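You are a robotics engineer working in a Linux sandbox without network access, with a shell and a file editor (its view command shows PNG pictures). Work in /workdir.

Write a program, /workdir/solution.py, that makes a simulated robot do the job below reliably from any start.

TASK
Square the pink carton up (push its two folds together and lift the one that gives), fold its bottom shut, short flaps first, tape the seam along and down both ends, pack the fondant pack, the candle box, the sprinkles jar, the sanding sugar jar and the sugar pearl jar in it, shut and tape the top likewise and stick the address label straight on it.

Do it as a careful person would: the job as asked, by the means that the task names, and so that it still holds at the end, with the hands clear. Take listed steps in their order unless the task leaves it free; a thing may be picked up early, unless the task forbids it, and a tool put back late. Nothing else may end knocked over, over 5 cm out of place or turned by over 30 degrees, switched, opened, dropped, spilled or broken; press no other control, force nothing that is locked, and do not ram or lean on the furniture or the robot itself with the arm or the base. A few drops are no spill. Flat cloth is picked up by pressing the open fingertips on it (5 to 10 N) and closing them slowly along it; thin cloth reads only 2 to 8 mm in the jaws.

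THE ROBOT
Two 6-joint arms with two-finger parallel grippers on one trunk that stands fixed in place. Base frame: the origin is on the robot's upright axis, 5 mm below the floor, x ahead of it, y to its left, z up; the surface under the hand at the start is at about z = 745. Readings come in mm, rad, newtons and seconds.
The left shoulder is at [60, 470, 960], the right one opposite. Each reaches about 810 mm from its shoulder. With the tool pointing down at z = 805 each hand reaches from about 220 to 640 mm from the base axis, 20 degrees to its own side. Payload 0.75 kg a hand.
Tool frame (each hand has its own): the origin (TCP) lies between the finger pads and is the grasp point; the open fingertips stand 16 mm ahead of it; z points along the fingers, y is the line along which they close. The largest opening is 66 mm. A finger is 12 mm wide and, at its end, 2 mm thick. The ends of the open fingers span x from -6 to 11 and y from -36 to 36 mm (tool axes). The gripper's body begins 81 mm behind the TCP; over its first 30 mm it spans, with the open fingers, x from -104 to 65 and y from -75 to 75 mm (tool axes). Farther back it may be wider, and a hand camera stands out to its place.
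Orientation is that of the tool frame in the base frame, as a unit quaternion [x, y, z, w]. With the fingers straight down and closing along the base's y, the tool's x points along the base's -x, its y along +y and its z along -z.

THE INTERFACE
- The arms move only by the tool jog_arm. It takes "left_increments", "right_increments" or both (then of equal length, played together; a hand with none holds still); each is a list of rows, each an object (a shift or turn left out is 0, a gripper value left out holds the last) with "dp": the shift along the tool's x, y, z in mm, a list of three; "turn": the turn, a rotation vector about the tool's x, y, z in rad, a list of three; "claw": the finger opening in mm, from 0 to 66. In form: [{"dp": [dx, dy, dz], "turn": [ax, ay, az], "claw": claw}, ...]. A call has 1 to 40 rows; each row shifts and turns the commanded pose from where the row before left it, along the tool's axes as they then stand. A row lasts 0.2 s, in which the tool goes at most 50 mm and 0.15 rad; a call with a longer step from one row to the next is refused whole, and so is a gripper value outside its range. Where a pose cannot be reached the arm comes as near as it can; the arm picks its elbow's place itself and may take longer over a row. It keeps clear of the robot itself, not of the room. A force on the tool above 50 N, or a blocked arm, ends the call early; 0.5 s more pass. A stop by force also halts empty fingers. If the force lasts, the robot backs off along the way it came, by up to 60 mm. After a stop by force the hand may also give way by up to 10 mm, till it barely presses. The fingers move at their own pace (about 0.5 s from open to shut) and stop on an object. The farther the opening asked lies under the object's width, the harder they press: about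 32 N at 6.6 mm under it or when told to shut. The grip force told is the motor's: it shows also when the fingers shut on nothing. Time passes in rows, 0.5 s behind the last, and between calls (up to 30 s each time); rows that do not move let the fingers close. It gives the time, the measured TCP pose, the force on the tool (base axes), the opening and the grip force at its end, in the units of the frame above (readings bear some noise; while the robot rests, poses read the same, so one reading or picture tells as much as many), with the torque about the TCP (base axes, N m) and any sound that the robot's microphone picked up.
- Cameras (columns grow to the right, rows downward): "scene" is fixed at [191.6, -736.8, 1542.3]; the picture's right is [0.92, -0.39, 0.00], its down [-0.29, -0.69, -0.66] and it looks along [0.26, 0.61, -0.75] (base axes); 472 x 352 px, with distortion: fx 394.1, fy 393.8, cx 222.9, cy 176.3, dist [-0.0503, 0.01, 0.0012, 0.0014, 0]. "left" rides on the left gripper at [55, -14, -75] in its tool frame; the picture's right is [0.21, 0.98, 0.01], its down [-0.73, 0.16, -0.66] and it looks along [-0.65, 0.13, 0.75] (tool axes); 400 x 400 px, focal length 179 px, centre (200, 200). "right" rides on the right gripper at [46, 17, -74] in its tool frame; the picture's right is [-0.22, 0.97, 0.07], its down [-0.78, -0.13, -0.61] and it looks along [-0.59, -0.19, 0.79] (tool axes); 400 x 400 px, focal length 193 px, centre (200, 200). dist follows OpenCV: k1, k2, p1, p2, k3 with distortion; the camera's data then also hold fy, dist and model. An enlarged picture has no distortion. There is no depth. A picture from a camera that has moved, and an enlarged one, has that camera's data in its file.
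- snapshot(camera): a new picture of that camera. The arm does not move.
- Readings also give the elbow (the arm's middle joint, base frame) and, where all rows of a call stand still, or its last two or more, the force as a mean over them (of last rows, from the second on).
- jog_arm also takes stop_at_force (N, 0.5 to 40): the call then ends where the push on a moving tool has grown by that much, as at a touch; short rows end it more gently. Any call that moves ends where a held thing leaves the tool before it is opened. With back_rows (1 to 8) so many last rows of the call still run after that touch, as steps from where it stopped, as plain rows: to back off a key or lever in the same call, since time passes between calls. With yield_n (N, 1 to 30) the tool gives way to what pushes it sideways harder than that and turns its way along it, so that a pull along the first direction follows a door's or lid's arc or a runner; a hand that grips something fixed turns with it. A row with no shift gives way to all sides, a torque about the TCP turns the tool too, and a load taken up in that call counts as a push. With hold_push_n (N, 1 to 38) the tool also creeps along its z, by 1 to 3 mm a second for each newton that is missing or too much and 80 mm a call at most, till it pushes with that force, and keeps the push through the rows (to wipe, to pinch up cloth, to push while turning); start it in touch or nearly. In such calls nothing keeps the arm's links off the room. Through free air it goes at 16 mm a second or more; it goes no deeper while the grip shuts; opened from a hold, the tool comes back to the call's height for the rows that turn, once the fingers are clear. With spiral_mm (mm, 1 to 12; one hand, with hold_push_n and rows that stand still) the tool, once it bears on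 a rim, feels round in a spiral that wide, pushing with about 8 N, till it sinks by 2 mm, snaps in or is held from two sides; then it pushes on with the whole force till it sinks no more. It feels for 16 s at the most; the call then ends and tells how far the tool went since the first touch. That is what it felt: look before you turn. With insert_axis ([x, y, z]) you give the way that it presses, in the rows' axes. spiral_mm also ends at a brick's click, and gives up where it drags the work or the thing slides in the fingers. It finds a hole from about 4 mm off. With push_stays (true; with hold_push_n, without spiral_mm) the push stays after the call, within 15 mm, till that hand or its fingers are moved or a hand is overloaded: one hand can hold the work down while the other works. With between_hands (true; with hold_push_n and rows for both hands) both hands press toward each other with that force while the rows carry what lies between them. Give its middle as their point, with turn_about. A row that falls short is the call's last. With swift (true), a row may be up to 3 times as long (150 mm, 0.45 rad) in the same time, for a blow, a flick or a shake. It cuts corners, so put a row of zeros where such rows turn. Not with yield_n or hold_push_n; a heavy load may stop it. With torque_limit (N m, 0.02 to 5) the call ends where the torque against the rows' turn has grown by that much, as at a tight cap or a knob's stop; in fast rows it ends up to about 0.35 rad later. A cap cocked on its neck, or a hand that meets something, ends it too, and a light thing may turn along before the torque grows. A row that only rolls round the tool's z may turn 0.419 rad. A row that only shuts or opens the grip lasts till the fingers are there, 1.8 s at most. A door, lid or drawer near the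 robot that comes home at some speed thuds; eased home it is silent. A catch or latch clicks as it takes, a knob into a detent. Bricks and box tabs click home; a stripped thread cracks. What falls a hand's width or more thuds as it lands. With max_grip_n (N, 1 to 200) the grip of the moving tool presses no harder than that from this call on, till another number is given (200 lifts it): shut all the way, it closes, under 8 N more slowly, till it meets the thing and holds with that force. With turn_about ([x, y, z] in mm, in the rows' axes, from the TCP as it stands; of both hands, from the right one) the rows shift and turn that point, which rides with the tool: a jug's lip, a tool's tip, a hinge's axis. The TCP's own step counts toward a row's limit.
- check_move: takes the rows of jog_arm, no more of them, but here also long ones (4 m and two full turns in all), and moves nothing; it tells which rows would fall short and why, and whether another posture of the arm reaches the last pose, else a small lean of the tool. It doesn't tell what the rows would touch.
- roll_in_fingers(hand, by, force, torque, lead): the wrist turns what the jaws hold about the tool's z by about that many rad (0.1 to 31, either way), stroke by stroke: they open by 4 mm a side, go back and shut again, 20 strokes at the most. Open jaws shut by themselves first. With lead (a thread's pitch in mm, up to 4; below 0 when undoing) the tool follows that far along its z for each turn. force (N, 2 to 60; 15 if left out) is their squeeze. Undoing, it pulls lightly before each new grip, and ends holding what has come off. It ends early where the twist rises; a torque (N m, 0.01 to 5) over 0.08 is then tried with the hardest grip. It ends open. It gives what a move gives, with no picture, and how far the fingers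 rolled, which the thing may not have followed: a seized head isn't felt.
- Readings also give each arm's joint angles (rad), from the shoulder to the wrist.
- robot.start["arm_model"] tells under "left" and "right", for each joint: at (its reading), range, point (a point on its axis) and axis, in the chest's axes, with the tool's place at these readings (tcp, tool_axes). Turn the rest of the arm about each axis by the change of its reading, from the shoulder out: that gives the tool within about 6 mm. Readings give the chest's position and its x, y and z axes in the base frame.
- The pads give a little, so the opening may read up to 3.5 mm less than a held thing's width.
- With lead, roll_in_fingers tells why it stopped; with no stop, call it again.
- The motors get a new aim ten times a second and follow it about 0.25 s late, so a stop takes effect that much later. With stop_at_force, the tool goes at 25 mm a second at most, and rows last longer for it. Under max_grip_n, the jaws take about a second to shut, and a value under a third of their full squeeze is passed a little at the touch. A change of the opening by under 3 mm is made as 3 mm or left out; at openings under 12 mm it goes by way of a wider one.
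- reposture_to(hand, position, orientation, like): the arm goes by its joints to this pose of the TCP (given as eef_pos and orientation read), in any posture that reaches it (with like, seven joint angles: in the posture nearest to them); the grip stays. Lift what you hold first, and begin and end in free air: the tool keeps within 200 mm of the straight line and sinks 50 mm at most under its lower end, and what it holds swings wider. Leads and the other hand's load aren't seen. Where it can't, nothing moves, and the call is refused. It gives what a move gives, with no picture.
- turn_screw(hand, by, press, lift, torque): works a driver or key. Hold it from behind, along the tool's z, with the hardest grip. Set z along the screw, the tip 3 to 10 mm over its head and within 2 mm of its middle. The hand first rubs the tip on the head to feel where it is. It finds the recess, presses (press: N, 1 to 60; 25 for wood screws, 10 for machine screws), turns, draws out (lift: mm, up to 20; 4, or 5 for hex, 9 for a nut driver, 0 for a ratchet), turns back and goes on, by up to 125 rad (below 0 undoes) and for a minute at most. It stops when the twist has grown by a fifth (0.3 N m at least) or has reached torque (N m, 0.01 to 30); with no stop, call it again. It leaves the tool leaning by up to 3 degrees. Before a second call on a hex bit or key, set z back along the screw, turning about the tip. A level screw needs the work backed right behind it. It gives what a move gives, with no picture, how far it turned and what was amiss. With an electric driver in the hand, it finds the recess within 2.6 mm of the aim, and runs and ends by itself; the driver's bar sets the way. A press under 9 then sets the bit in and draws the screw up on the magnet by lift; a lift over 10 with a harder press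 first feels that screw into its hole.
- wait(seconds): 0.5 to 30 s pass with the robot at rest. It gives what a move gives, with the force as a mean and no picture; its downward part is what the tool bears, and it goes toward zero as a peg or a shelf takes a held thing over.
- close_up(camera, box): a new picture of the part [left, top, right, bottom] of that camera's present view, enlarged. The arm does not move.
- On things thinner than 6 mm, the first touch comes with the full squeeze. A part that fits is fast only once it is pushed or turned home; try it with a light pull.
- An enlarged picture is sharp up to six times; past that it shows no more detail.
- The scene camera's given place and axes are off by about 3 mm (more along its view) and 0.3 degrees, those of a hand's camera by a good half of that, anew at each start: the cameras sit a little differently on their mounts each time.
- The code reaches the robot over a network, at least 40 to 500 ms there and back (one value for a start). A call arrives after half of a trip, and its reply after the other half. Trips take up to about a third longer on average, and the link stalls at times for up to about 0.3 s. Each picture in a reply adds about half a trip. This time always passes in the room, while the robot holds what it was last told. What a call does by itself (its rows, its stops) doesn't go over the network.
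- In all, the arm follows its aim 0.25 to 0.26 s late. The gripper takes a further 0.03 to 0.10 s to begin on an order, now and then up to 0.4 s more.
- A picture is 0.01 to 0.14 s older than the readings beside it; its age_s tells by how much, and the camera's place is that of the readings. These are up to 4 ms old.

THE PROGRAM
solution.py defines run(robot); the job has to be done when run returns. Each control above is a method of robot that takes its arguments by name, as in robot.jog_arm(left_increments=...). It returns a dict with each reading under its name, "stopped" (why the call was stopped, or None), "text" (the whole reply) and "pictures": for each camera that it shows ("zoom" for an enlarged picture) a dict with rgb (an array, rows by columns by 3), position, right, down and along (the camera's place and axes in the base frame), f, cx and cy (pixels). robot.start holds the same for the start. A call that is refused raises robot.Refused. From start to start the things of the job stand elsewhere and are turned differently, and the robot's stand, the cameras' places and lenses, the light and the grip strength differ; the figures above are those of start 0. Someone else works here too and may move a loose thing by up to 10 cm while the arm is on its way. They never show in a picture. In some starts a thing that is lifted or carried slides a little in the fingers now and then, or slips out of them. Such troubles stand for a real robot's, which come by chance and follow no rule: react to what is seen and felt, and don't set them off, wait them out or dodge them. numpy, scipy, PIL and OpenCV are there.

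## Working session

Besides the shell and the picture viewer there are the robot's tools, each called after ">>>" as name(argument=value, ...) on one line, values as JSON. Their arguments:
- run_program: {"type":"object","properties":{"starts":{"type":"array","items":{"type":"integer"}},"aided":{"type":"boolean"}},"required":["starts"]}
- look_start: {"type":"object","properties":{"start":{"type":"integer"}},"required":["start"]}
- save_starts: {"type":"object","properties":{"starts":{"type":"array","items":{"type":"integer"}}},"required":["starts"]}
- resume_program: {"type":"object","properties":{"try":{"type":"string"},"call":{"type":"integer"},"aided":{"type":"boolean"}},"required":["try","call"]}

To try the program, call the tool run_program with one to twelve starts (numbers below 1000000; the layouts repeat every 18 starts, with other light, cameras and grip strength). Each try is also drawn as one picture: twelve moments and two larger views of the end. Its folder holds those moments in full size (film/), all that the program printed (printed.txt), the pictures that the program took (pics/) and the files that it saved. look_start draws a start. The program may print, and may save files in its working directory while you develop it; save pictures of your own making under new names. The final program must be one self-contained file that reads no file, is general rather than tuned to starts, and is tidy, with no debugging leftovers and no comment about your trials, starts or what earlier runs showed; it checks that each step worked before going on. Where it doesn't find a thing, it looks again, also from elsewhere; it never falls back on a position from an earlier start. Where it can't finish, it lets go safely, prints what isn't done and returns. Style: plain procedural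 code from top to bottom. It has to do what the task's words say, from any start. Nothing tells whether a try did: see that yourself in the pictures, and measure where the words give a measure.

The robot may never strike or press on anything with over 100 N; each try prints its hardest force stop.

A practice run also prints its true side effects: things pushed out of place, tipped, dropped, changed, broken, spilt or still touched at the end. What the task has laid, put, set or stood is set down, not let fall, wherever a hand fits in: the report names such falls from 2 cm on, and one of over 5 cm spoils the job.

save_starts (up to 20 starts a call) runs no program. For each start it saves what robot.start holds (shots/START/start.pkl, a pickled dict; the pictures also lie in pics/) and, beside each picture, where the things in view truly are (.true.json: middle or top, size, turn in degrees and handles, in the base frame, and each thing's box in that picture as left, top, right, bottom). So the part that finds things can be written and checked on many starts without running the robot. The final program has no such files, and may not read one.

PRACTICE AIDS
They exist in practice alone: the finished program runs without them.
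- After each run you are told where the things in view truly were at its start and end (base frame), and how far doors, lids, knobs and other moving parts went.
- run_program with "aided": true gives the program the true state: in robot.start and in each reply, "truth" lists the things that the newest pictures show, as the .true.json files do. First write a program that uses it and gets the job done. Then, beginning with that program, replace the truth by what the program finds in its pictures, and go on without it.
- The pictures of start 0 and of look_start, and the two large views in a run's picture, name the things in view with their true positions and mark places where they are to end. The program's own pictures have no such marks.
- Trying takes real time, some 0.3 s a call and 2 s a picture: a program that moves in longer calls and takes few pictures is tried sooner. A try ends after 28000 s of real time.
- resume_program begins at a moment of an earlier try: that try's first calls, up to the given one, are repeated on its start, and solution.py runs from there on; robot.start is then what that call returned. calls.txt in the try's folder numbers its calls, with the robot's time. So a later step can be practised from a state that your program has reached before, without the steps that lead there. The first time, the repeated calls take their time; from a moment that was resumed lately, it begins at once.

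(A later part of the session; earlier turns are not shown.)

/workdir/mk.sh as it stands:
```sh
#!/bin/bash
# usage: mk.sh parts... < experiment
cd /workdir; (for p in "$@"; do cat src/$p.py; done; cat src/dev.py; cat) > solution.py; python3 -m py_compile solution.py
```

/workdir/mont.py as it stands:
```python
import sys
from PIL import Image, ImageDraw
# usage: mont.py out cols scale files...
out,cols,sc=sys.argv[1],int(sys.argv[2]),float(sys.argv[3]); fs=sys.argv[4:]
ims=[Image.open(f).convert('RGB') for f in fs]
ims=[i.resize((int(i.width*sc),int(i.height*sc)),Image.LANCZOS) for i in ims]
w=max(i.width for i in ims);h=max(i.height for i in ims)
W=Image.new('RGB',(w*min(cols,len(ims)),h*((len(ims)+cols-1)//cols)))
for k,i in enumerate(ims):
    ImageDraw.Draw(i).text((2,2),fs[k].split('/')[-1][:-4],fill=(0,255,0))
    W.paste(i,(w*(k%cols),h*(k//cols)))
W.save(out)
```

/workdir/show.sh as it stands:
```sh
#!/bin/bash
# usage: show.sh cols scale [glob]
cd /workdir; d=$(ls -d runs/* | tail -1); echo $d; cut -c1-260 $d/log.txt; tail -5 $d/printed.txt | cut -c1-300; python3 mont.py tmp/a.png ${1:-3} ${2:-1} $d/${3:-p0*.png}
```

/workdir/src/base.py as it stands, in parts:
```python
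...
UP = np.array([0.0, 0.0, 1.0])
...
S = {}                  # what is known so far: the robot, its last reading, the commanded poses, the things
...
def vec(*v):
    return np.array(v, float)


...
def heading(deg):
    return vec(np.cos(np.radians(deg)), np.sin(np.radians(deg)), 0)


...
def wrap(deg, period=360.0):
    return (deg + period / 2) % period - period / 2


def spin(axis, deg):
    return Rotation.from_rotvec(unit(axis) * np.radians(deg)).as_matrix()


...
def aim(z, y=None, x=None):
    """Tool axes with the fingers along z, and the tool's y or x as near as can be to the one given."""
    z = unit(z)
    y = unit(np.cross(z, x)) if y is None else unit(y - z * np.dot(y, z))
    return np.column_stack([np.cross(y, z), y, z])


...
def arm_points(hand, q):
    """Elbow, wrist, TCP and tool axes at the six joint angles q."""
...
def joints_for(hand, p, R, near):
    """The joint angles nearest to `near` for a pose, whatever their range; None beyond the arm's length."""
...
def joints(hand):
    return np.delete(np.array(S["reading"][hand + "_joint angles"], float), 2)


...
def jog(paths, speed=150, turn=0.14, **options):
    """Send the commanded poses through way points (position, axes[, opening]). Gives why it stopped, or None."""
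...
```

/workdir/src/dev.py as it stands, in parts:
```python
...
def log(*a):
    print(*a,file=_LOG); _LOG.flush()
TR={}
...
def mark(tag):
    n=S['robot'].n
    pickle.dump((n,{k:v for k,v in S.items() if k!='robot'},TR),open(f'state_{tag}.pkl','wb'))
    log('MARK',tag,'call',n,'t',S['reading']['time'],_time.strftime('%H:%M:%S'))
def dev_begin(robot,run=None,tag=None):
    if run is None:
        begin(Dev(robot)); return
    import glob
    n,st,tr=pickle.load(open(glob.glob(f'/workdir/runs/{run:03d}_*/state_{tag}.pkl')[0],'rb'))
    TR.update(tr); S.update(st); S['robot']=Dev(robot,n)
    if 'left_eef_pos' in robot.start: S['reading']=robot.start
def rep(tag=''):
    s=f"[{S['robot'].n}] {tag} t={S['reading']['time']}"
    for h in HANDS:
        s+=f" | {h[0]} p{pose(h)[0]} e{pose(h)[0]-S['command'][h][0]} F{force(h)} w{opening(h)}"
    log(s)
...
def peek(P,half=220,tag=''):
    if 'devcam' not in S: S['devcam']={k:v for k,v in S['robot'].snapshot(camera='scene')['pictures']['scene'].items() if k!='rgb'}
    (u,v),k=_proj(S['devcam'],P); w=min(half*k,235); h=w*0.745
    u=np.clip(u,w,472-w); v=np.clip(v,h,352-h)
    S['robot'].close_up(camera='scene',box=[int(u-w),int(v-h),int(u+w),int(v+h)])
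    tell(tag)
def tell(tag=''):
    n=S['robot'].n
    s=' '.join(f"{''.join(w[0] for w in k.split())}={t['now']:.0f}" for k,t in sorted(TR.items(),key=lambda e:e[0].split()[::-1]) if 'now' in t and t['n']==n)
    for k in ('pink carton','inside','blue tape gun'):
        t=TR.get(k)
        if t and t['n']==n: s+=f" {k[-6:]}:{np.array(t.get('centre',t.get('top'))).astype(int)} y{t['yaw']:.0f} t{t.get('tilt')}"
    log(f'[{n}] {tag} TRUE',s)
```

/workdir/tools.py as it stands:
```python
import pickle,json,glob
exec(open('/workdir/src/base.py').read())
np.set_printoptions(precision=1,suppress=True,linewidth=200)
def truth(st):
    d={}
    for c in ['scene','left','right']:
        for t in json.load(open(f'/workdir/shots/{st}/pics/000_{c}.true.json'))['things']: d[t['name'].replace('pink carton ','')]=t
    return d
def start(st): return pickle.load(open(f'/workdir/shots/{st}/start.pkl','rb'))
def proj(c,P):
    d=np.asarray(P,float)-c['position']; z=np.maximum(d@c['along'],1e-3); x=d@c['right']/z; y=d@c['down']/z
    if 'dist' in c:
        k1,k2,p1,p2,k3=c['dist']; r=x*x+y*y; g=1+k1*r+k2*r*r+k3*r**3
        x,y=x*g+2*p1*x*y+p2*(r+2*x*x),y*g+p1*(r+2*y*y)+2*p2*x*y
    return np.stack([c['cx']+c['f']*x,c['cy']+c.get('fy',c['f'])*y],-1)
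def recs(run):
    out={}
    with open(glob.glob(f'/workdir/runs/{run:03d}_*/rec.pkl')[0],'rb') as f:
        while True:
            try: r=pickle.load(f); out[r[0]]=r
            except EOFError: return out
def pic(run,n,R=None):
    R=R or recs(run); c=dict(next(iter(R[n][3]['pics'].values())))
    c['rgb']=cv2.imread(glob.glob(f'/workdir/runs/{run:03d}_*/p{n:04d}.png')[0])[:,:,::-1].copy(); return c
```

View /workdir/tmp/a.png

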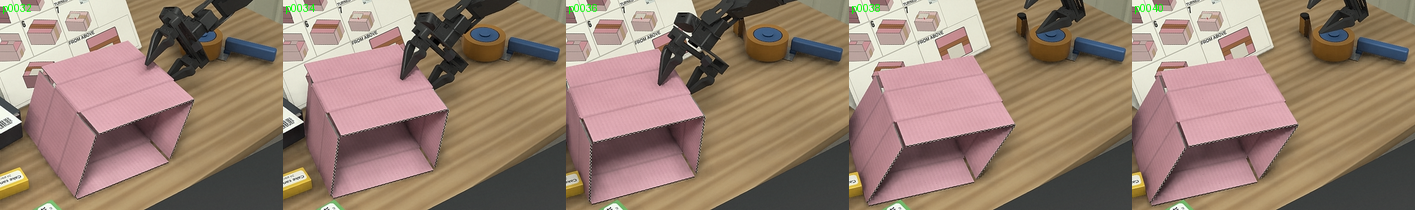

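```bash
cd /workdir; cat >> tools.py <<'E'
def filepic(f):
    c={k:(np.array(v) if isinstance(v,list) else v) for k,v in json.load(open(f+'.json')).items()}; c['rgb']=cv2.imread(f+'.png')[:,:,::-1].copy(); return c
def rect(c,O,u,v,ur,vr,s=0.5,grid=20):
    U,V=np.meshgrid(np.arange(ur[0],ur[1],s),np.arange(vr[1],vr[0],-s))
    uv=proj(c,O+U[...,None]*u+V[...,None]*v).astype(np.float32)
    im=cv2.remap(c['rgb'],uv[...,0],uv[...,1],cv2.INTER_LINEAR)
    if grid:
        im[(np.abs(wrap(U,grid))<s/2+1e-6)&(np.abs(wrap(V,5*s))<s/2+1e-6)]=(0,255,0); im[(np.abs(wrap(V,grid))<s/2+1e-6)&(np.abs(wrap(U,5*s))<s/2+1e-6)]=(0,255,0)
        for x in range(int(ur[0])//grid*grid+grid,int(ur[1]),grid): cv2.putText(im,str(x),(int((x-ur[0])/s)-8,10),0,0.3,(255,255,255))
        for x in range(int(vr[0])//grid*grid+grid,int(vr[1]),grid): cv2.putText(im,str(x),(0,int((vr[1]-x)/s)+3),0,0.3,(255,255,255))
    return im
def out(im): cv2.imwrite('/workdir/tmp/a.png',np.ascontiguousarray(im[:,:,::-1]))
E
python3 - <<'E'
from tools import *
c=filepic('runs/002_start11/pics/002_zoom'); u=heading(-11); v=heading(79)
out(np.vstack([np.hstack([rect(c,vec(380,-610,735+h),u,v,(-80,280),(-50,100),0.5) for h in hs]) for hs in ((54,45),(2,29))]))
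E
```

```text
(no output)
```

View /workdir/tmp/a.png

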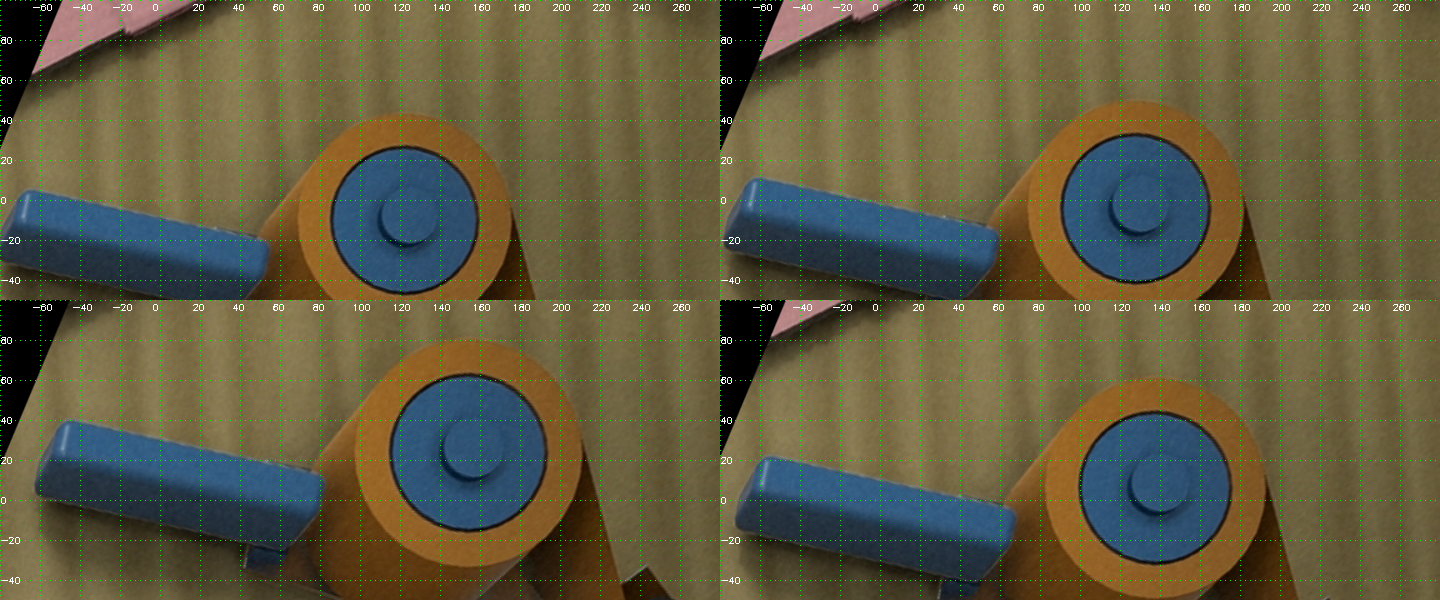

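```bash
cd /workdir; python3 - <<'E'
from tools import *
c=filepic('runs/002_start11/pics/002_zoom'); c2=filepic('runs/003_start11/pics/015_right'); u=heading(-23); v=heading(67)
out(np.vstack([np.hstack([rect(cc,vec(380,-610,735+h),u,v,(-80,280),(-50,110),0.5) for h in (54,2)]) for cc in (c,c2)]))
E
```

```text
(no output)
```

View /workdir/tmp/a.png

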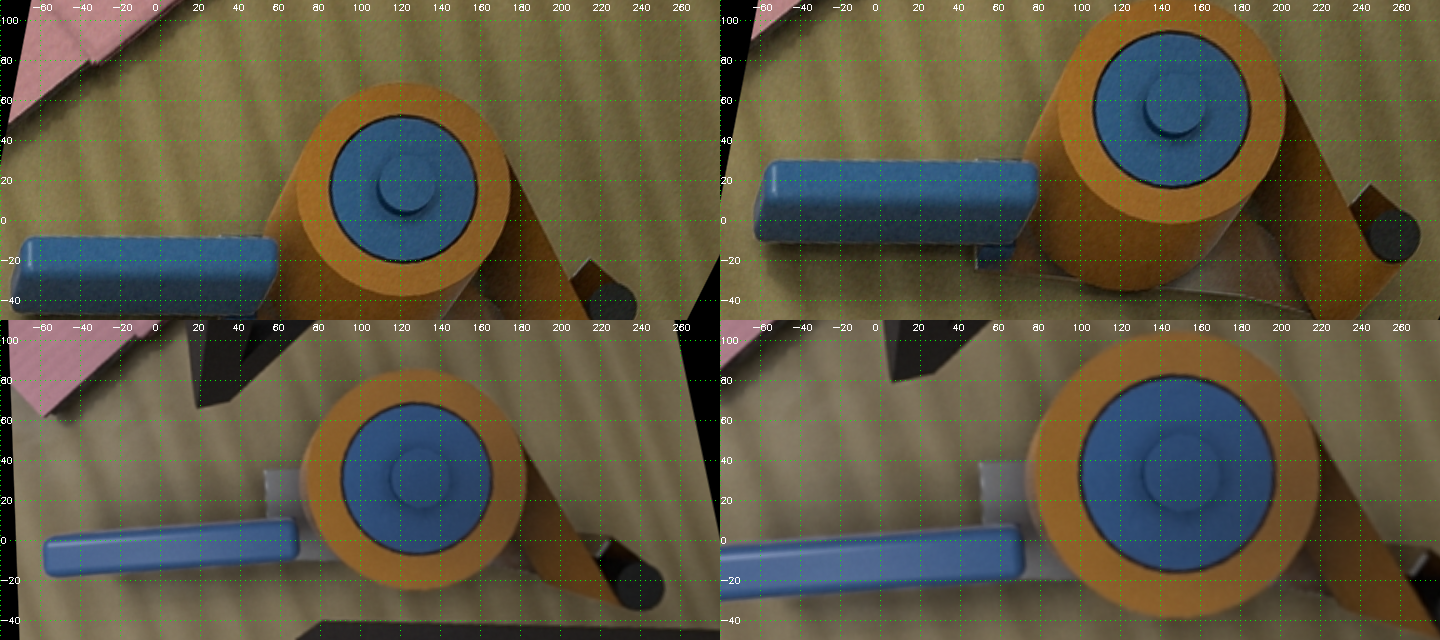

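```bash
cd /workdir; cat >> src/base.py <<'E'


def by_joints(hand, p, R, near=None):
    """Way points that take the arm to a pose with all joints turning evenly."""
    q0 = joints_for(hand, *S["command"][hand], joints(hand))
    q1 = joints_for(hand, p, R, q0 if near is None else near)
    n = int(np.abs(q1 - q0).sum() / 0.13) + 1
    return [arm_points(hand, q0 + (q1 - q0) * k / n)[2:] for k in range(1, n + 1)]
E
./mk.sh base <<'E'
def run(robot):
    dev_begin(robot)
    t=TR['inside']; a=heading(t['yaw']); b=np.cross(UP,a); T=t['top'][2]-78
    C=vec(*t['top'][:2],T)+44.5*b; S.update(C=C,a=a,b=b,T=T)
    u=heading(30); v=heading(120); G=vec(593,-430,T+29)-92.9*u-16.6*v+38*u
    R=aim(-UP,x=-u)
    RL=aim(-UP+1.0*a+0.3*b,y=b); pl=C-60*a-90*b-RL@vec(0,0,16)
    jog({'right':[(G+150*UP,R,50),(G+50*UP,R)],'left':[(pl+200*UP,RL,50),(pl+60*UP,RL)]}); jog({'right':[(G-4*UP,R)],'left':[(pl-10*UP,RL)]},speed=60); rep()
    jog({'right':[(G-4*UP,R,0)]}); rep(); S['robot'].snapshot(camera='right')
    jog({'right':[(G+220*UP,R)]},speed=100); rep(); S['robot'].snapshot(camera='right'); tell()
    mark('lifted')
    d=vec(-1,0,0)
    def gun(P,phi):
        f=np.radians(phi); u=-UP*np.cos(f)+d*np.sin(f); R=aim(vec(0,1,0),x=-u)
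        return P-R@vec(-194,-33.5,-4),R
    P=vec(510,-220,T+11+12.5)
    log(joints_for('right',*gun(P+60*UP,20),vec(0,0,1.5,1.5,1,0)))
    jog({'right':by_joints('right',*gun(P+60*UP,20),vec(0,0,1.5,1.5,1,0))}); rep(); peek(P+60*UP,250); S['robot'].snapshot(camera='right')
    mark('over')
    jog({'right':[gun(P-10*UP,20)]},speed=40); rep(); peek(P,110)
    jog({'right':[gun(P-10*UP+50*d,20)]},speed=40); rep(); peek(P+40*d,110)
    jog({'right':[gun(P-10*UP+100*d,20)]},speed=40); rep(); peek(P+40*d,110)
    mark('laid')
    jog({'right':[gun(P+40*UP+130*d,20)]},speed=40); rep(); peek(P+60*d+20*UP,130)
E
```

```text
(no output)
```

>>> run_program(starts=[6], aided=true)

```text
start 6: the program ran to its end; ended at 30 s after 18 calls; force stops 0; side effects: order carton left bottom is still touched; order gun is still touched; picture: runs/011_start6/film.png
truly, at the start (base frame, mm): pink carton middle [432.0, -75.0, 740.0], turned -91.0 degrees; fondant pack middle [306.0, 216.0, 754.0], turned 5.0 degrees; pink carton inside top [387.0, -74.0, 817.0], turned -91.0 degrees; candle box middle [445.0, 245.0, 751.0], turned 86.0 degrees; sprinkles jar middle [333.0, 128.0, 772.0], turned -109.0 degrees; sanding sugar jar middle [458.0, 92.0, 772.0], turned 113.0 degrees; sugar pearl jar middle [368.0, 320.0, 772.0], turned 46.0 degrees; address label middle [582.0, 206.0, 813.0], turned -80.0 degrees; pink carton left bottom flap middle [348.0, -38.0, 747.0], turned to 0.0 degrees (shut 90.0, open 0.0); pink carton front bottom flap middle [343.0, -73.0, 740.0], turned to 0.0 degrees (shut 90.0, open 0.0); pink carton back bottom flap middle [339.0, -223.0, 749.0], turned to 0.0 degrees (shut 90.0, open 0.0); pink carton left wall middle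 [433.0, -40.0, 747.0], turned to 2.0 degrees (shut 90.0, open 0.0); pink carton back wall middle [428.0, -225.0, 749.0], turned to 178.0 degrees (shut 90.0, open 0.0); pink carton left top flap middle [518.0, -42.0, 747.0], turned to 0.0 degrees (shut 90.0, open 0.0); pink carton front top flap middle [521.0, -78.0, 740.0], turned to 0.0 degrees (shut 90.0, open 0.0); label feeder middle [608.0, 210.0, 776.0], turned -80.0 degrees
truly, at the end (base frame, mm): pink carton middle [440.0, -88.0, 740.0], turned -91.0 degrees; fondant pack middle [306.0, 216.0, 754.0], turned 5.0 degrees; pink carton inside top [396.0, -87.0, 817.0], turned -91.0 degrees; candle box middle [445.0, 245.0, 751.0], turned 86.0 degrees; sprinkles jar middle [333.0, 128.0, 772.0], turned -109.0 degrees; sanding sugar jar middle [458.0, 92.0, 772.0], turned 113.0 degrees; sugar pearl jar middle [368.0, 320.0, 772.0], turned 46.0 degrees; address label middle [582.0, 206.0, 813.0], turned -80.0 degrees; pink carton left bottom flap middle [356.0, -51.0, 746.0], turned to 0.5 degrees (shut 90.0, open 0.0); pink carton front bottom flap middle [351.0, -87.0, 740.0], turned to -0.0 degrees (shut 90.0, open 0.0); blue tape gun middle [480.0, -198.0, 918.0], turned 130.0 degrees; pink carton left wall middle [441.0, -52.0, 747.0], turned to 2.0 degrees (shut 90.0, open 0.0); pink carton left top flap middle [526.0, -53.0, 747.0], turned to 0.0 degrees (shut 90.0, open 0.0); pink carton front top flap middle [529.0, -89.0, 740.0], turned to 0.0 degrees (shut 90.0, open 0.0); pink carton back top flap middle [527.0, -239.0, 749.0], turned to 0.0 degrees (shut 90.0, open 0.0); pink carton back bottom flap middle [350.0, -236.0, 749.0], turned to 0.0 degrees (shut 90.0, open 0.0)
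truly, parts that move: pink carton left bottom flap turns from 90 (shut) to 0 (open) degrees: 0 at the start, 0 to 0.5 on the way, 0.5 at the end; pink carton front bottom flap turns from 90 (shut) to 0 (open) degrees: 0 at the start, 0 to 0 on the way, -0 at the end; pink carton back bottom flap turns from 90 (shut) to 0 (open) degrees: 0 at the start, 0 to 0 on the way, 0 at the end; pink carton left wall turns from 90 (shut) to 0 (open) degrees: 2 at the start, 2 to 2 on the way, 2 at the end; pink carton back wall turns from 90 (shut) to 0 (open) degrees: 178 at the start, 178 to 178 on the way, 178 at the end; pink carton left top flap turns from 90 (shut) to 0 (open) degrees: 0 at the start, 0 to 0 on the way, 0 at the end; pink carton front top flap turns from 90 (shut) to 0 (open) degrees: 0 at the start, 0 to 0 on the way, 0 at the end; pink carton back top flap turns from 90 (shut) to 0 (open) degrees: 0 at the start, 0 to 0 on the way, 0 at the end
```

```bash
cd /workdir; ./show.sh 3 1
```

```text
runs/011_start6
[2]  t=6.9 | l p[347.3 -10.9 764.3] e[ 7.9 -8.8 24.2] F[-4.3  7.2 19.5] w49.6 | r p[ 553.8 -469.   762.9] e[ 0.   2.8 -1.1] F[-0.2 -0.3  3.5] w50.0
[3]  t=8.0 | l p[347.4 -11.1 764.2] e[ 8.  -9.  24.1] F[-4.3  6.8 20.1] w49.6 | r p[ 553.8 -468.9  762.4] e[ 0.   2.9 -1.6] F[7.  0.1 6.4] w23.2
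[5]  t=11.4 | l p[347.4 -11.2 764.3] e[ 8.  -9.1 24.2] F[-3.7  6.5 19.9] w49.6 | r p[ 550.  -468.7  962.4] e[ -3.8   3.1 -25.6] F[ 3.2 -0.2 -9.5] w21.7
[6]  TRUE bbf=0 fbf=-0 lbf=0 ftf=0 ltf=0 bw=178 lw=2 carton:[440 -87 740] y-91 t0 inside:[396 -87 817] y-91 tNone pe gun:[ 590 -429  939] y27 t30
MARK lifted call 6 t 11.4 11:19:07
[0.1 0.9 1.  1.6 1.5 1.5]
[7]  t=19.2 | l p[347.5 -11.3 764.3] e[ 8.1 -9.2 24.2] F[-5.1  5.1 18.9] w49.6 | r p[ 607.2 -217.2  983.4] e[-0.6 -1.2 -9.9] F[-11.7  -1.8  -1. ] w21.7
[9]  TRUE bbf=0 fbf=-0 lbf=0 ftf=0 ltf=0 bw=178 lw=2 carton:[440 -88 740] y-91 t0 inside:[396 -87 817] y-91 tNone pe gun:[ 603 -202  940] y132 t116
MARK over call 10 t 19.2 11:19:24
[11]  t=22.6 | l p[347.5 -11.3 764.3] e[ 8.1 -9.2 24.2] F[-2.9  5.9 18.9] w49.6 | r p[ 607.  -216.7  913.5] e[-0.8 -0.7 -9.8] F[-15.8  -2.1   1. ] w21.7
[12]  TRUE bbf=0 fbf=-0 lbf=0 btf=0 ftf=0 ltf=0 lw=2 carton:[440 -88 740] y-91 t0 inside:[396 -87 817] y-91 tNone pe gun:[ 604 -201  870] y132 t116
[13]  t=25.0 | l p[347.5 -11.4 764.3] e[ 8.1 -9.3 24.2] F[-3.8  6.2 19.6] w49.6 | r p[ 556.8 -214.4  901.5] e[ -1.    1.6 -21.8] F[ 14.8   1.6 -12.8] w21.7
[14]  TRUE fbf=-0 lbf=0 btf=0 ftf=0 ltf=0 bw=178 lw=2 carton:[440 -88 740] y-91 t0 inside:[396 -87 817] y-91 tNone pe gun:[ 556 -198  859] y132 t116
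[15]  t=27.5 | l p[347.5 -11.4 764.3] e[ 8.1 -9.3 24.2] F[-3.7  5.8 18.6] w49.6 | r p[ 506.4 -215.2  906.7] e[ -1.4   0.8 -16.6] F[ 11.3   0.1 -12.4] w21.7
[16]  TRUE fbf=-0 lbf=0 btf=0 ftf=0 ltf=0 bw=178 lw=2 carton:[440 -88 740] y-91 t0 inside:[396 -87 817] y-91 tNone pe gun:[ 508 -198  865] y131 t116
MARK laid call 16 t 27.5 11:19:35
[17]  t=30.1 | l p[347.5 -11.4 764.3] e[ 8.1 -9.3 24.2] F[-3.4  6.5 19.5] w49.6 | r p[ 477.4 -215.4  959.6] e[ -0.4   0.6 -13.7] F[ 11.2   0.  -11.9] w21.7
[18]  TRUE bbf=0 fbf=-0 lbf=0 btf=0 ftf=0 ltf=0 lw=2 carton:[440 -88 740] y-91 t0 inside:[396 -87 817] y-91 tNone pe gun:[ 480 -198  918] y130 t117
```

View /workdir/tmp/a.png

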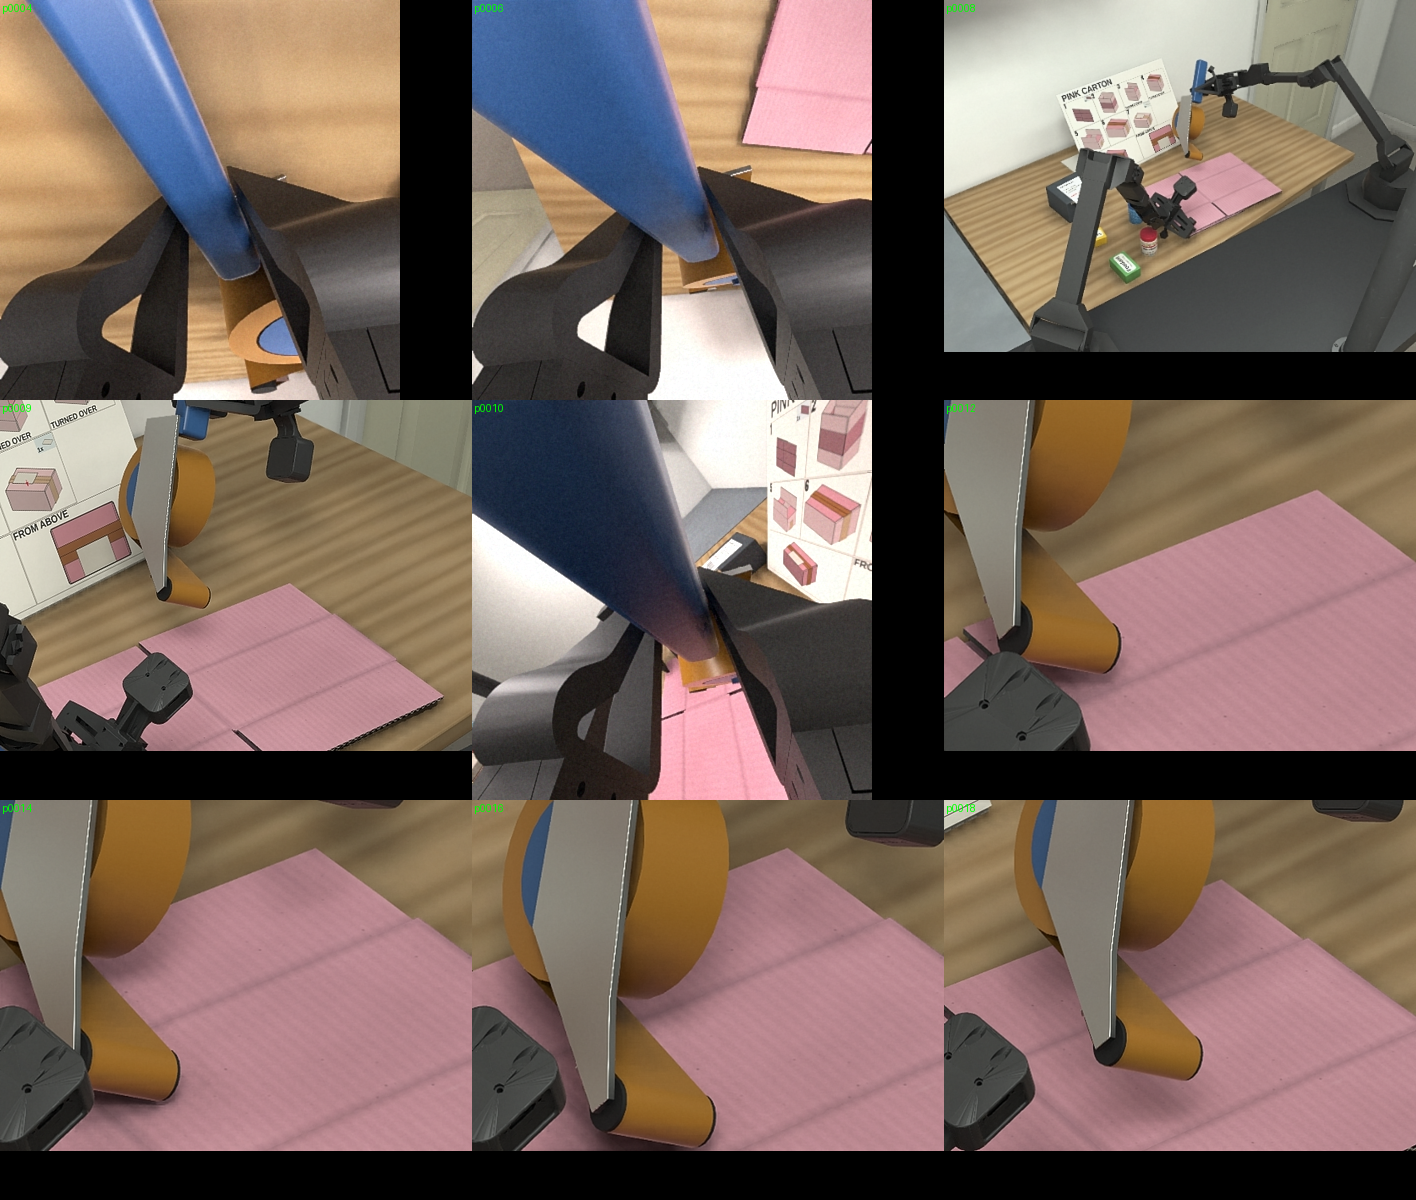

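```bash
cd /workdir; ./mk.sh base <<'E'
def run(robot):
    dev_begin(robot,11,'over'); T=S['T']
    d=vec(1,0,0)*-1
    def gun(P,phi):
        f=np.radians(phi); u=-UP*np.cos(f)+d*np.sin(f); R=aim(vec(0,1,0),x=-u)
        return P-R@vec(-194,-33.5,-4),R@spin([0,1,0],-27)
    RL=S['command']['left'][1]; pl=S['command']['left'][0]
    jog({'left':[(pl+60*UP,RL),(pl+60*UP+vec(0,20,0),spin(UP,-50)@RL),(pl+vec(0,20,0),spin(UP,-50)@RL)]})
    P=vec(520,-260,T+11+12.5)
    jog({'right':[gun(P+40*UP,20)]},speed=60); rep(); peek(P+60*UP,250)
    jog({'right':[gun(P-10*UP,20)]},speed=40); rep(); peek(P,110)
    jog({'right':[gun(P-10*UP+50*d,20)]},speed=40); rep(); peek(P+40*d,110)
    jog({'right':[gun(P-10*UP+100*d,20)]},speed=40); rep(); peek(P+40*d,110)
    mark('laid')
    jog({'right':[gun(P+50*UP+130*d,20)]},speed=40); rep(); peek(P+60*d+20*UP,130)
    jog({'right':[gun(P+50*UP+150*d,50)]},speed=40); rep(); peek(P+60*d+20*UP,130)
    jog({'right':[gun(P+50*UP+150*d,80)]},speed=40); rep(); peek(P+60*d+20*UP,130)
    jog({'right':[gun(P+50*UP+150*d,-30)]},speed=40); rep(); peek(P+60*d+20*UP,130)
    jog({'right':[gun(P+50*UP+150*d,-70)]},speed=40); rep(); peek(P+60*d+20*UP,130)
E
```

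```text
(no output)
```

>>> resume_program(try="011_start6", call=10, aided=true)

```text
start 6: the program ran to its end; ended at 54 s after 20 calls; force stops 0; side effects: order carton left bottom is still touched; order gun is still touched; picture: runs/012_start6/film.png
truly, at the start (base frame, mm): pink carton middle [432.0, -75.0, 740.0], turned -91.0 degrees; fondant pack middle [306.0, 216.0, 754.0], turned 5.0 degrees; pink carton inside top [387.0, -74.0, 817.0], turned -91.0 degrees; candle box middle [445.0, 245.0, 751.0], turned 86.0 degrees; sprinkles jar middle [333.0, 128.0, 772.0], turned -109.0 degrees; sanding sugar jar middle [458.0, 92.0, 772.0], turned 113.0 degrees; sugar pearl jar middle [368.0, 320.0, 772.0], turned 46.0 degrees; address label middle [582.0, 206.0, 813.0], turned -80.0 degrees; pink carton left bottom flap middle [348.0, -38.0, 747.0], turned to 0.0 degrees (shut 90.0, open 0.0); pink carton front bottom flap middle [343.0, -73.0, 740.0], turned to 0.0 degrees (shut 90.0, open 0.0); pink carton back bottom flap middle [339.0, -223.0, 749.0], turned to 0.0 degrees (shut 90.0, open 0.0); pink carton left wall middle [433.0, -40.0, 747.0], turned to 2.0 degrees (shut 90.0, open 0.0); pink carton back wall middle [428.0, -225.0, 749.0], turned to 178.0 degrees (shut 90.0, open 0.0); pink carton left top flap middle [518.0, -42.0, 747.0], turned to 0.0 degrees (shut 90.0, open 0.0); pink carton front top flap middle [521.0, -78.0, 740.0], turned to 0.0 degrees (shut 90.0, open 0.0); label feeder middle [608.0, 210.0, 776.0], turned -80.0 degrees
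truly, at the end (base frame, mm): pink carton middle [454.0, -71.0, 740.0], turned -85.0 degrees; fondant pack middle [306.0, 218.0, 754.0], turned 8.0 degrees; pink carton inside top [409.0, -75.0, 817.0], turned -85.0 degrees; candle box middle [445.0, 245.0, 751.0], turned 86.0 degrees; sprinkles jar middle [370.0, 155.0, 760.0], turned 165.0 degrees; sanding sugar jar middle [458.0, 92.0, 772.0], turned 113.0 degrees; sugar pearl jar middle [368.0, 320.0, 772.0], turned 46.0 degrees; address label middle [582.0, 206.0, 813.0], turned -80.0 degrees; pink carton left bottom flap middle [366.0, -44.0, 746.0], turned to 0.5 degrees (shut 90.0, open 0.0); blue tape gun middle [292.0, -271.0, 913.0], turned -6.0 degrees; pink carton front bottom flap middle [365.0, -79.0, 740.0], turned to -0.1 degrees (shut 90.0, open 0.0); pink carton left wall middle [451.0, -36.0, 747.0], turned to 2.0 degrees (shut 90.0, open 0.0); pink carton left top flap middle [535.0, -29.0, 747.0], turned to 0.0 degrees (shut 90.0, open 0.0); pink carton front top flap middle [542.0, -64.0, 740.0], turned to 0.0 degrees (shut 90.0, open 0.0); pink carton back bottom flap middle [378.0, -228.0, 749.0], turned to 0.5 degrees (shut 90.0, open 0.0); pink carton back wall middle [466.0, -221.0, 749.0], turned to 178.0 degrees (shut 90.0, open 0.0)
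truly, parts that move: pink carton left bottom flap turns from 90 (shut) to 0 (open) degrees: 0 at the start, 0 to 0.5 on the way, 0.5 at the end; pink carton front bottom flap turns from 90 (shut) to 0 (open) degrees: 0 at the start, -0.1 to 0 on the way, -0.1 at the end; pink carton back bottom flap turns from 90 (shut) to 0 (open) degrees: 0 at the start, 0 to 0.6 on the way, 0.5 at the end; pink carton left wall turns from 90 (shut) to 0 (open) degrees: 2 at the start, 2 to 2 on the way, 2 at the end; pink carton back wall turns from 90 (shut) to 0 (open) degrees: 178 at the start, 178 to 178 on the way, 178 at the end; pink carton left top flap turns from 90 (shut) to 0 (open) degrees: 0 at the start, 0 to 0 on the way, 0 at the end; pink carton front top flap turns from 90 (shut) to 0 (open) degrees: 0 at the start, 0 to 0 on the way, 0 at the end; pink carton back top flap turns from 90 (shut) to 0 (open) degrees: 0 at the start, 0 to 0.4 on the way, 0.4 at the end
```

```bash
cd /workdir; ./show.sh 3 1
```

```text
runs/012_start6
[12]  t=24.5 | l p[341.3  -2.3 777.2] e[  1.9 -20.2  37.1] F[-6.4  0.5 31.5] w50.0 | r p[ 617.  -255.4  961.2] e[ -0.8   0.6 -12.1] F[-22.4  -1.9  -4.9] w21.7
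[13]  TRUE bbf=0 fbf=-0 lbf=0 btf=0 ftf=0 ltf=0 lw=2 carton:[439 -86 740] y-91 t0 inside:[395 -86 817] y-91 tNone pe gun:[ 604 -268  910] y-180 t90
[14]  t=26.9 | l p[339.3  -3.8 776.5] e[ -0.1 -21.7  36.4] F[-6.8  0.  30.7] w50.0 | r p[ 616.7 -255.8  916.4] e[-1.1  0.2 -6.9] F[ 5.   0.6 -0.4] w21.7
[15]  TRUE bbf=0 fbf=-0 lbf=0 btf=0 ftf=0 ltf=0 lw=2 carton:[439 -86 742] y-91 t1 inside:[395 -87 819] y-91 tNone pe gun:[ 605 -267  864] y179 t91
[16]  t=29.3 | l p[335.8  -5.4 774.7] e[ -3.6 -23.3  34.6] F[-6.8 -2.  28.4] w50.0 | r p[ 568.1 -257.4  909.3] e[  0.3  -1.4 -14. ] F[17.4  1.3 -5.1] w21.7
[17]  TRUE fbf=-0 lbf=0 btf=0 ftf=0 ltf=0 bw=178 lw=2 carton:[441 -86 740] y-91 t0 inside:[396 -85 817] y-91 tNone pe gun:[ 558 -265  861] y177 t91
[18]  t=31.8 | l p[339.6   2.8 761.4] e[  0.2 -15.1  21.3] F[-3.  -0.8 16.3] w49.6 | r p[ 516.8 -258.1  909.9] e[ -1.   -2.1 -13.4] F[14.  -0.4 -6.3] w21.8
[19]  TRUE fbf=-0 lbf=0 btf=0 ftf=0 ltf=0 bw=178 lw=2 carton:[441 -86 740] y-91 t0 inside:[397 -85 817] y-91 tNone pe gun:[ 509 -265  861] y177 t91
MARK laid call 19 t 31.8 11:21:26
[20]  t=34.5 | l p[339.6   2.8 761.4] e[  0.2 -15.1  21.3] F[-2.9 -1.3 16.6] w49.6 | r p[ 490.1 -259.1  968.2] e[  2.3  -3.1 -15.1] F[12.8  1.4 -8.7] w21.8
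[21]  TRUE bbf=0 fbf=-0 lbf=0 btf=0 ftf=0 ltf=0 lw=2 carton:[441 -86 740] y-92 t0 inside:[397 -85 817] y-92 tNone pe gun:[ 483 -266  919] y178 t91
[22]  t=37.9 | l p[339.6   2.8 761.4] e[  0.2 -15.1  21.3] F[-2.5 -1.3 16.4] w49.6 | r p[ 536.8 -254.7  903.6] e[-3.3  1.3 -7.9] F[-15.8  -1.1  -0.6] w21.7
[23]  TRUE fbf=-0 lbf=0 btf=0 ftf=0 ltf=0 bw=178 lw=2 carton:[441 -86 740] y-92 t0 inside:[397 -85 817] y-92 tNone pe gun:[ 502 -266  868] y-179 t91
  [24] right hand out of reach, approached as far as the arm can: row 8 (row 8: joint 2 at its end (1 is at the shoulder); short by 6.0 mm and 0.035 rad)
[24]  t=40.5 | l p[339.6   2.9 761.4] e[  0.2 -15.   21.3] F[-1.9 -0.1 16.1] w49.6 | r p[ 553.7 -252.4  856.4] e[-13.2   3.6  43.2] F[-31.   -1.    7.8] w21.7
[25]  TRUE fbf=-0 lbf=0 btf=0 ftf=0 ltf=0 bw=178 lw=2 carton:[441 -86 740] y-92 t0 inside:[397 -85 817] y-92 tNone pe gun:[ 507 -267  833] y-178 t91
[27]  t=50.4 | l p[341.7   4.1 761.3] e[  2.3 -13.8  21.2] F[-1.6  0.2 15.5] w49.4 | r p[ 253.9 -256.6  972.7] e[-48.1  -0.6 -24.6] F[ 8.5 -2.  -5.9] w22.3
[28]  TRUE bbf=1 fbf=-0 lbf=0 ftf=0 ltf=0 bw=178 lw=2 carton:[454 -71 740] y-85 t0 inside:[409 -75 817] y-85 tNone pe gun:[ 311 -264  947] y-3 t93
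  [29] right hand out of reach, approached as far as the arm can: row 10 (row 10: the arm would meet the robot's body; short by 7.0 mm and 0.035 rad)
[29]  t=53.4 | l p[341.7   4.1 761.3] e[  2.3 -13.8  21.2] F[-2.3 -0.8 16.1] w49.4 | r p[ 214.3 -254.4  920.1] e[15.1  1.6  9.8] F[ 3.9 -0.4  4.9] w22.3
[30]  TRUE bbf=0 fbf=-0 lbf=0 ftf=0 ltf=0 bw=178 lw=2 carton:[454 -71 740] y-85 t0 inside:[409 -75 817] y-85 tNone pe gun:[ 292 -271  913] y-6 t94
```

View /workdir/tmp/a.png

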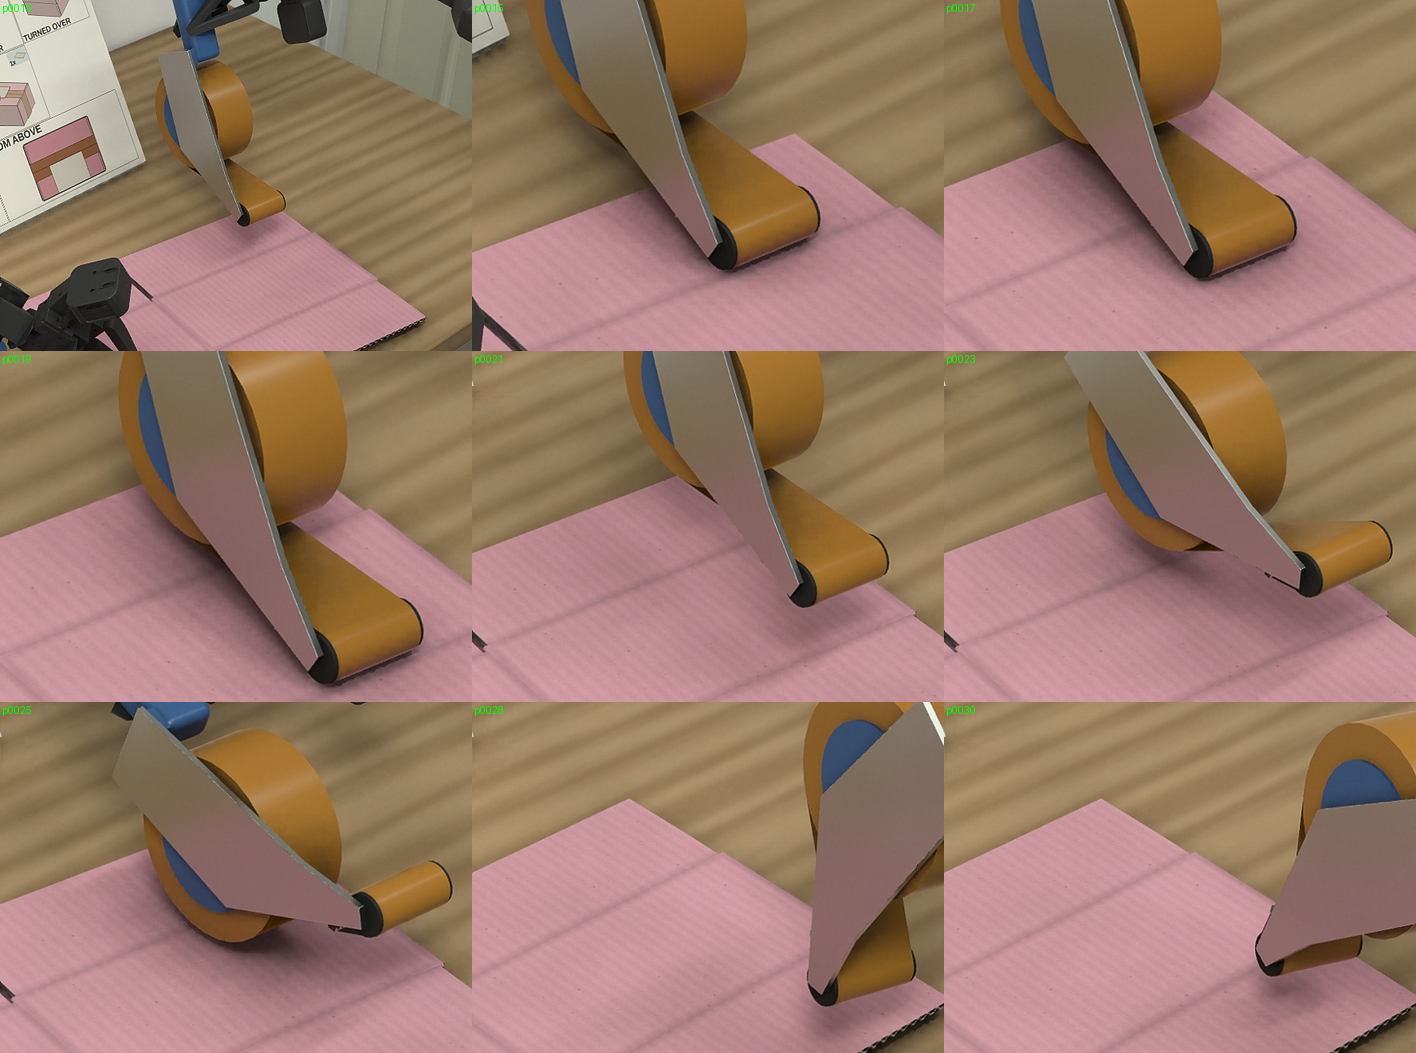

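```bash
cd /workdir; cat >> src/dev.py <<'E'
def dev_at(robot,run,n,tag):
    """resume at call n (a picture call, or one followed by another call) of a run"""
    import glob
    dev_begin(robot,run,tag); S['robot'].n=n
    with open(glob.glob(f'/workdir/runs/{run:03d}_*/rec.pkl')[0],'rb') as f:
        while True:
            r=pickle.load(f)
            if r[0]<=n and 'left_eef_pos' in r[3]: S['reading']=r[3]
            if r[0]==n+1: S['command']=r[4]; break
E
./mk.sh base <<'E'
def run(robot):
    dev_at(robot,12,13,'laid'); T=S['T']
    d=vec(1,0,0)*-1
    def gun(P,phi):
        f=np.radians(phi); u=-UP*np.cos(f)+d*np.sin(f); R=aim(vec(0,1,0),x=-u)
        return P-R@vec(-194,-33.5,-4),R@spin([0,1,0],-27)
    P=vec(520,-260,T+11+12.5)
    jog({'right':[gun(P-30*UP,20)]},speed=40); rep(); peek(P,110)
    jog({'right':[gun(P-30*UP+50*d,20)]},speed=40); rep(); peek(P+40*d,110)
    jog({'right':[gun(P-45*UP+110*d,20)]},speed=40); rep(); peek(P+40*d,110)
    mark('laid')
    jog({'right':[gun(P+50*UP+130*d,20)]},speed=40); rep(); peek(P+60*d+20*UP,130)
    jog({'right':[gun(P+60*UP+180*d,20)]},speed=40); rep(); peek(P+60*d+20*UP,130)
    jog({'right':[gun(P+80*UP+180*d,50)]},speed=40); rep(); peek(P+60*d+20*UP,130)
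E
```

```text
(no output)
```

>>> resume_program(try="012_start6", call=13, aided=true)

```text
start 6: the program ran to its end; ended at 42 s after 12 calls; force stops 0; side effects: order carton left bottom is still touched; order gun is still touched; picture: runs/013_start6/film.png
truly, at the start (base frame, mm): pink carton middle [432.0, -75.0, 740.0], turned -91.0 degrees; fondant pack middle [306.0, 216.0, 754.0], turned 5.0 degrees; pink carton inside top [387.0, -74.0, 817.0], turned -91.0 degrees; candle box middle [445.0, 245.0, 751.0], turned 86.0 degrees; sprinkles jar middle [333.0, 128.0, 772.0], turned -109.0 degrees; sanding sugar jar middle [458.0, 92.0, 772.0], turned 113.0 degrees; sugar pearl jar middle [368.0, 320.0, 772.0], turned 46.0 degrees; address label middle [582.0, 206.0, 813.0], turned -80.0 degrees; pink carton left bottom flap middle [348.0, -38.0, 747.0], turned to 0.0 degrees (shut 90.0, open 0.0); pink carton front bottom flap middle [343.0, -73.0, 740.0], turned to 0.0 degrees (shut 90.0, open 0.0); pink carton back bottom flap middle [339.0, -223.0, 749.0], turned to 0.0 degrees (shut 90.0, open 0.0); pink carton left wall middle [433.0, -40.0, 747.0], turned to 2.0 degrees (shut 90.0, open 0.0); pink carton back wall middle [428.0, -225.0, 749.0], turned to 178.0 degrees (shut 90.0, open 0.0); pink carton left top flap middle [518.0, -42.0, 747.0], turned to 0.0 degrees (shut 90.0, open 0.0); pink carton front top flap middle [521.0, -78.0, 740.0], turned to 0.0 degrees (shut 90.0, open 0.0); label feeder middle [608.0, 210.0, 776.0], turned -80.0 degrees
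truly, at the end (base frame, mm): pink carton middle [441.0, -86.0, 740.0], turned -92.0 degrees; fondant pack middle [306.0, 219.0, 754.0], turned 9.0 degrees; pink carton inside top [396.0, -85.0, 817.0], turned -92.0 degrees; candle box middle [445.0, 245.0, 751.0], turned 86.0 degrees; sprinkles jar middle [355.0, 159.0, 760.0], turned -34.0 degrees; sanding sugar jar middle [458.0, 92.0, 772.0], turned 113.0 degrees; sugar pearl jar middle [368.0, 320.0, 772.0], turned 46.0 degrees; address label middle [582.0, 206.0, 813.0], turned -80.0 degrees; pink carton left bottom flap middle [357.0, -49.0, 746.0], turned to 0.5 degrees (shut 90.0, open 0.0); blue tape gun middle [475.0, -265.0, 898.0], turned -179.0 degrees; pink carton front bottom flap middle [352.0, -84.0, 740.0], turned to -0.0 degrees (shut 90.0, open 0.0); pink carton left wall middle [442.0, -51.0, 747.0], turned to 2.0 degrees (shut 90.0, open 0.0); pink carton left top flap middle [527.0, -54.0, 747.0], turned to 0.0 degrees (shut 90.0, open 0.0); pink carton back top flap middle [525.0, -239.0, 749.0], turned to 0.4 degrees (shut 90.0, open 0.0); pink carton front top flap middle [530.0, -89.0, 740.0], turned to 0.0 degrees (shut 90.0, open 0.0); pink carton back wall middle [436.0, -236.0, 749.0], turned to 178.0 degrees (shut 90.0, open 0.0)
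truly, parts that move: pink carton left bottom flap turns from 90 (shut) to 0 (open) degrees: 0 at the start, 0 to 0.5 on the way, 0.5 at the end; pink carton front bottom flap turns from 90 (shut) to 0 (open) degrees: 0 at the start, 0 to 0 on the way, -0 at the end; pink carton back bottom flap turns from 90 (shut) to 0 (open) degrees: 0 at the start, 0 to 0.5 on the way, 0.5 at the end; pink carton left wall turns from 90 (shut) to 0 (open) degrees: 2 at the start, 2 to 2 on the way, 2 at the end; pink carton back wall turns from 90 (shut) to 0 (open) degrees: 178 at the start, 178 to 178 on the way, 178 at the end; pink carton left top flap turns from 90 (shut) to 0 (open) degrees: 0 at the start, 0 to 0 on the way, 0 at the end; pink carton front top flap turns from 90 (shut) to 0 (open) degrees: 0 at the start, 0 to 0 on the way, 0 at the end; pink carton back top flap turns from 90 (shut) to 0 (open) degrees: 0 at the start, 0 to 0.4 on the way, 0.4 at the end
```

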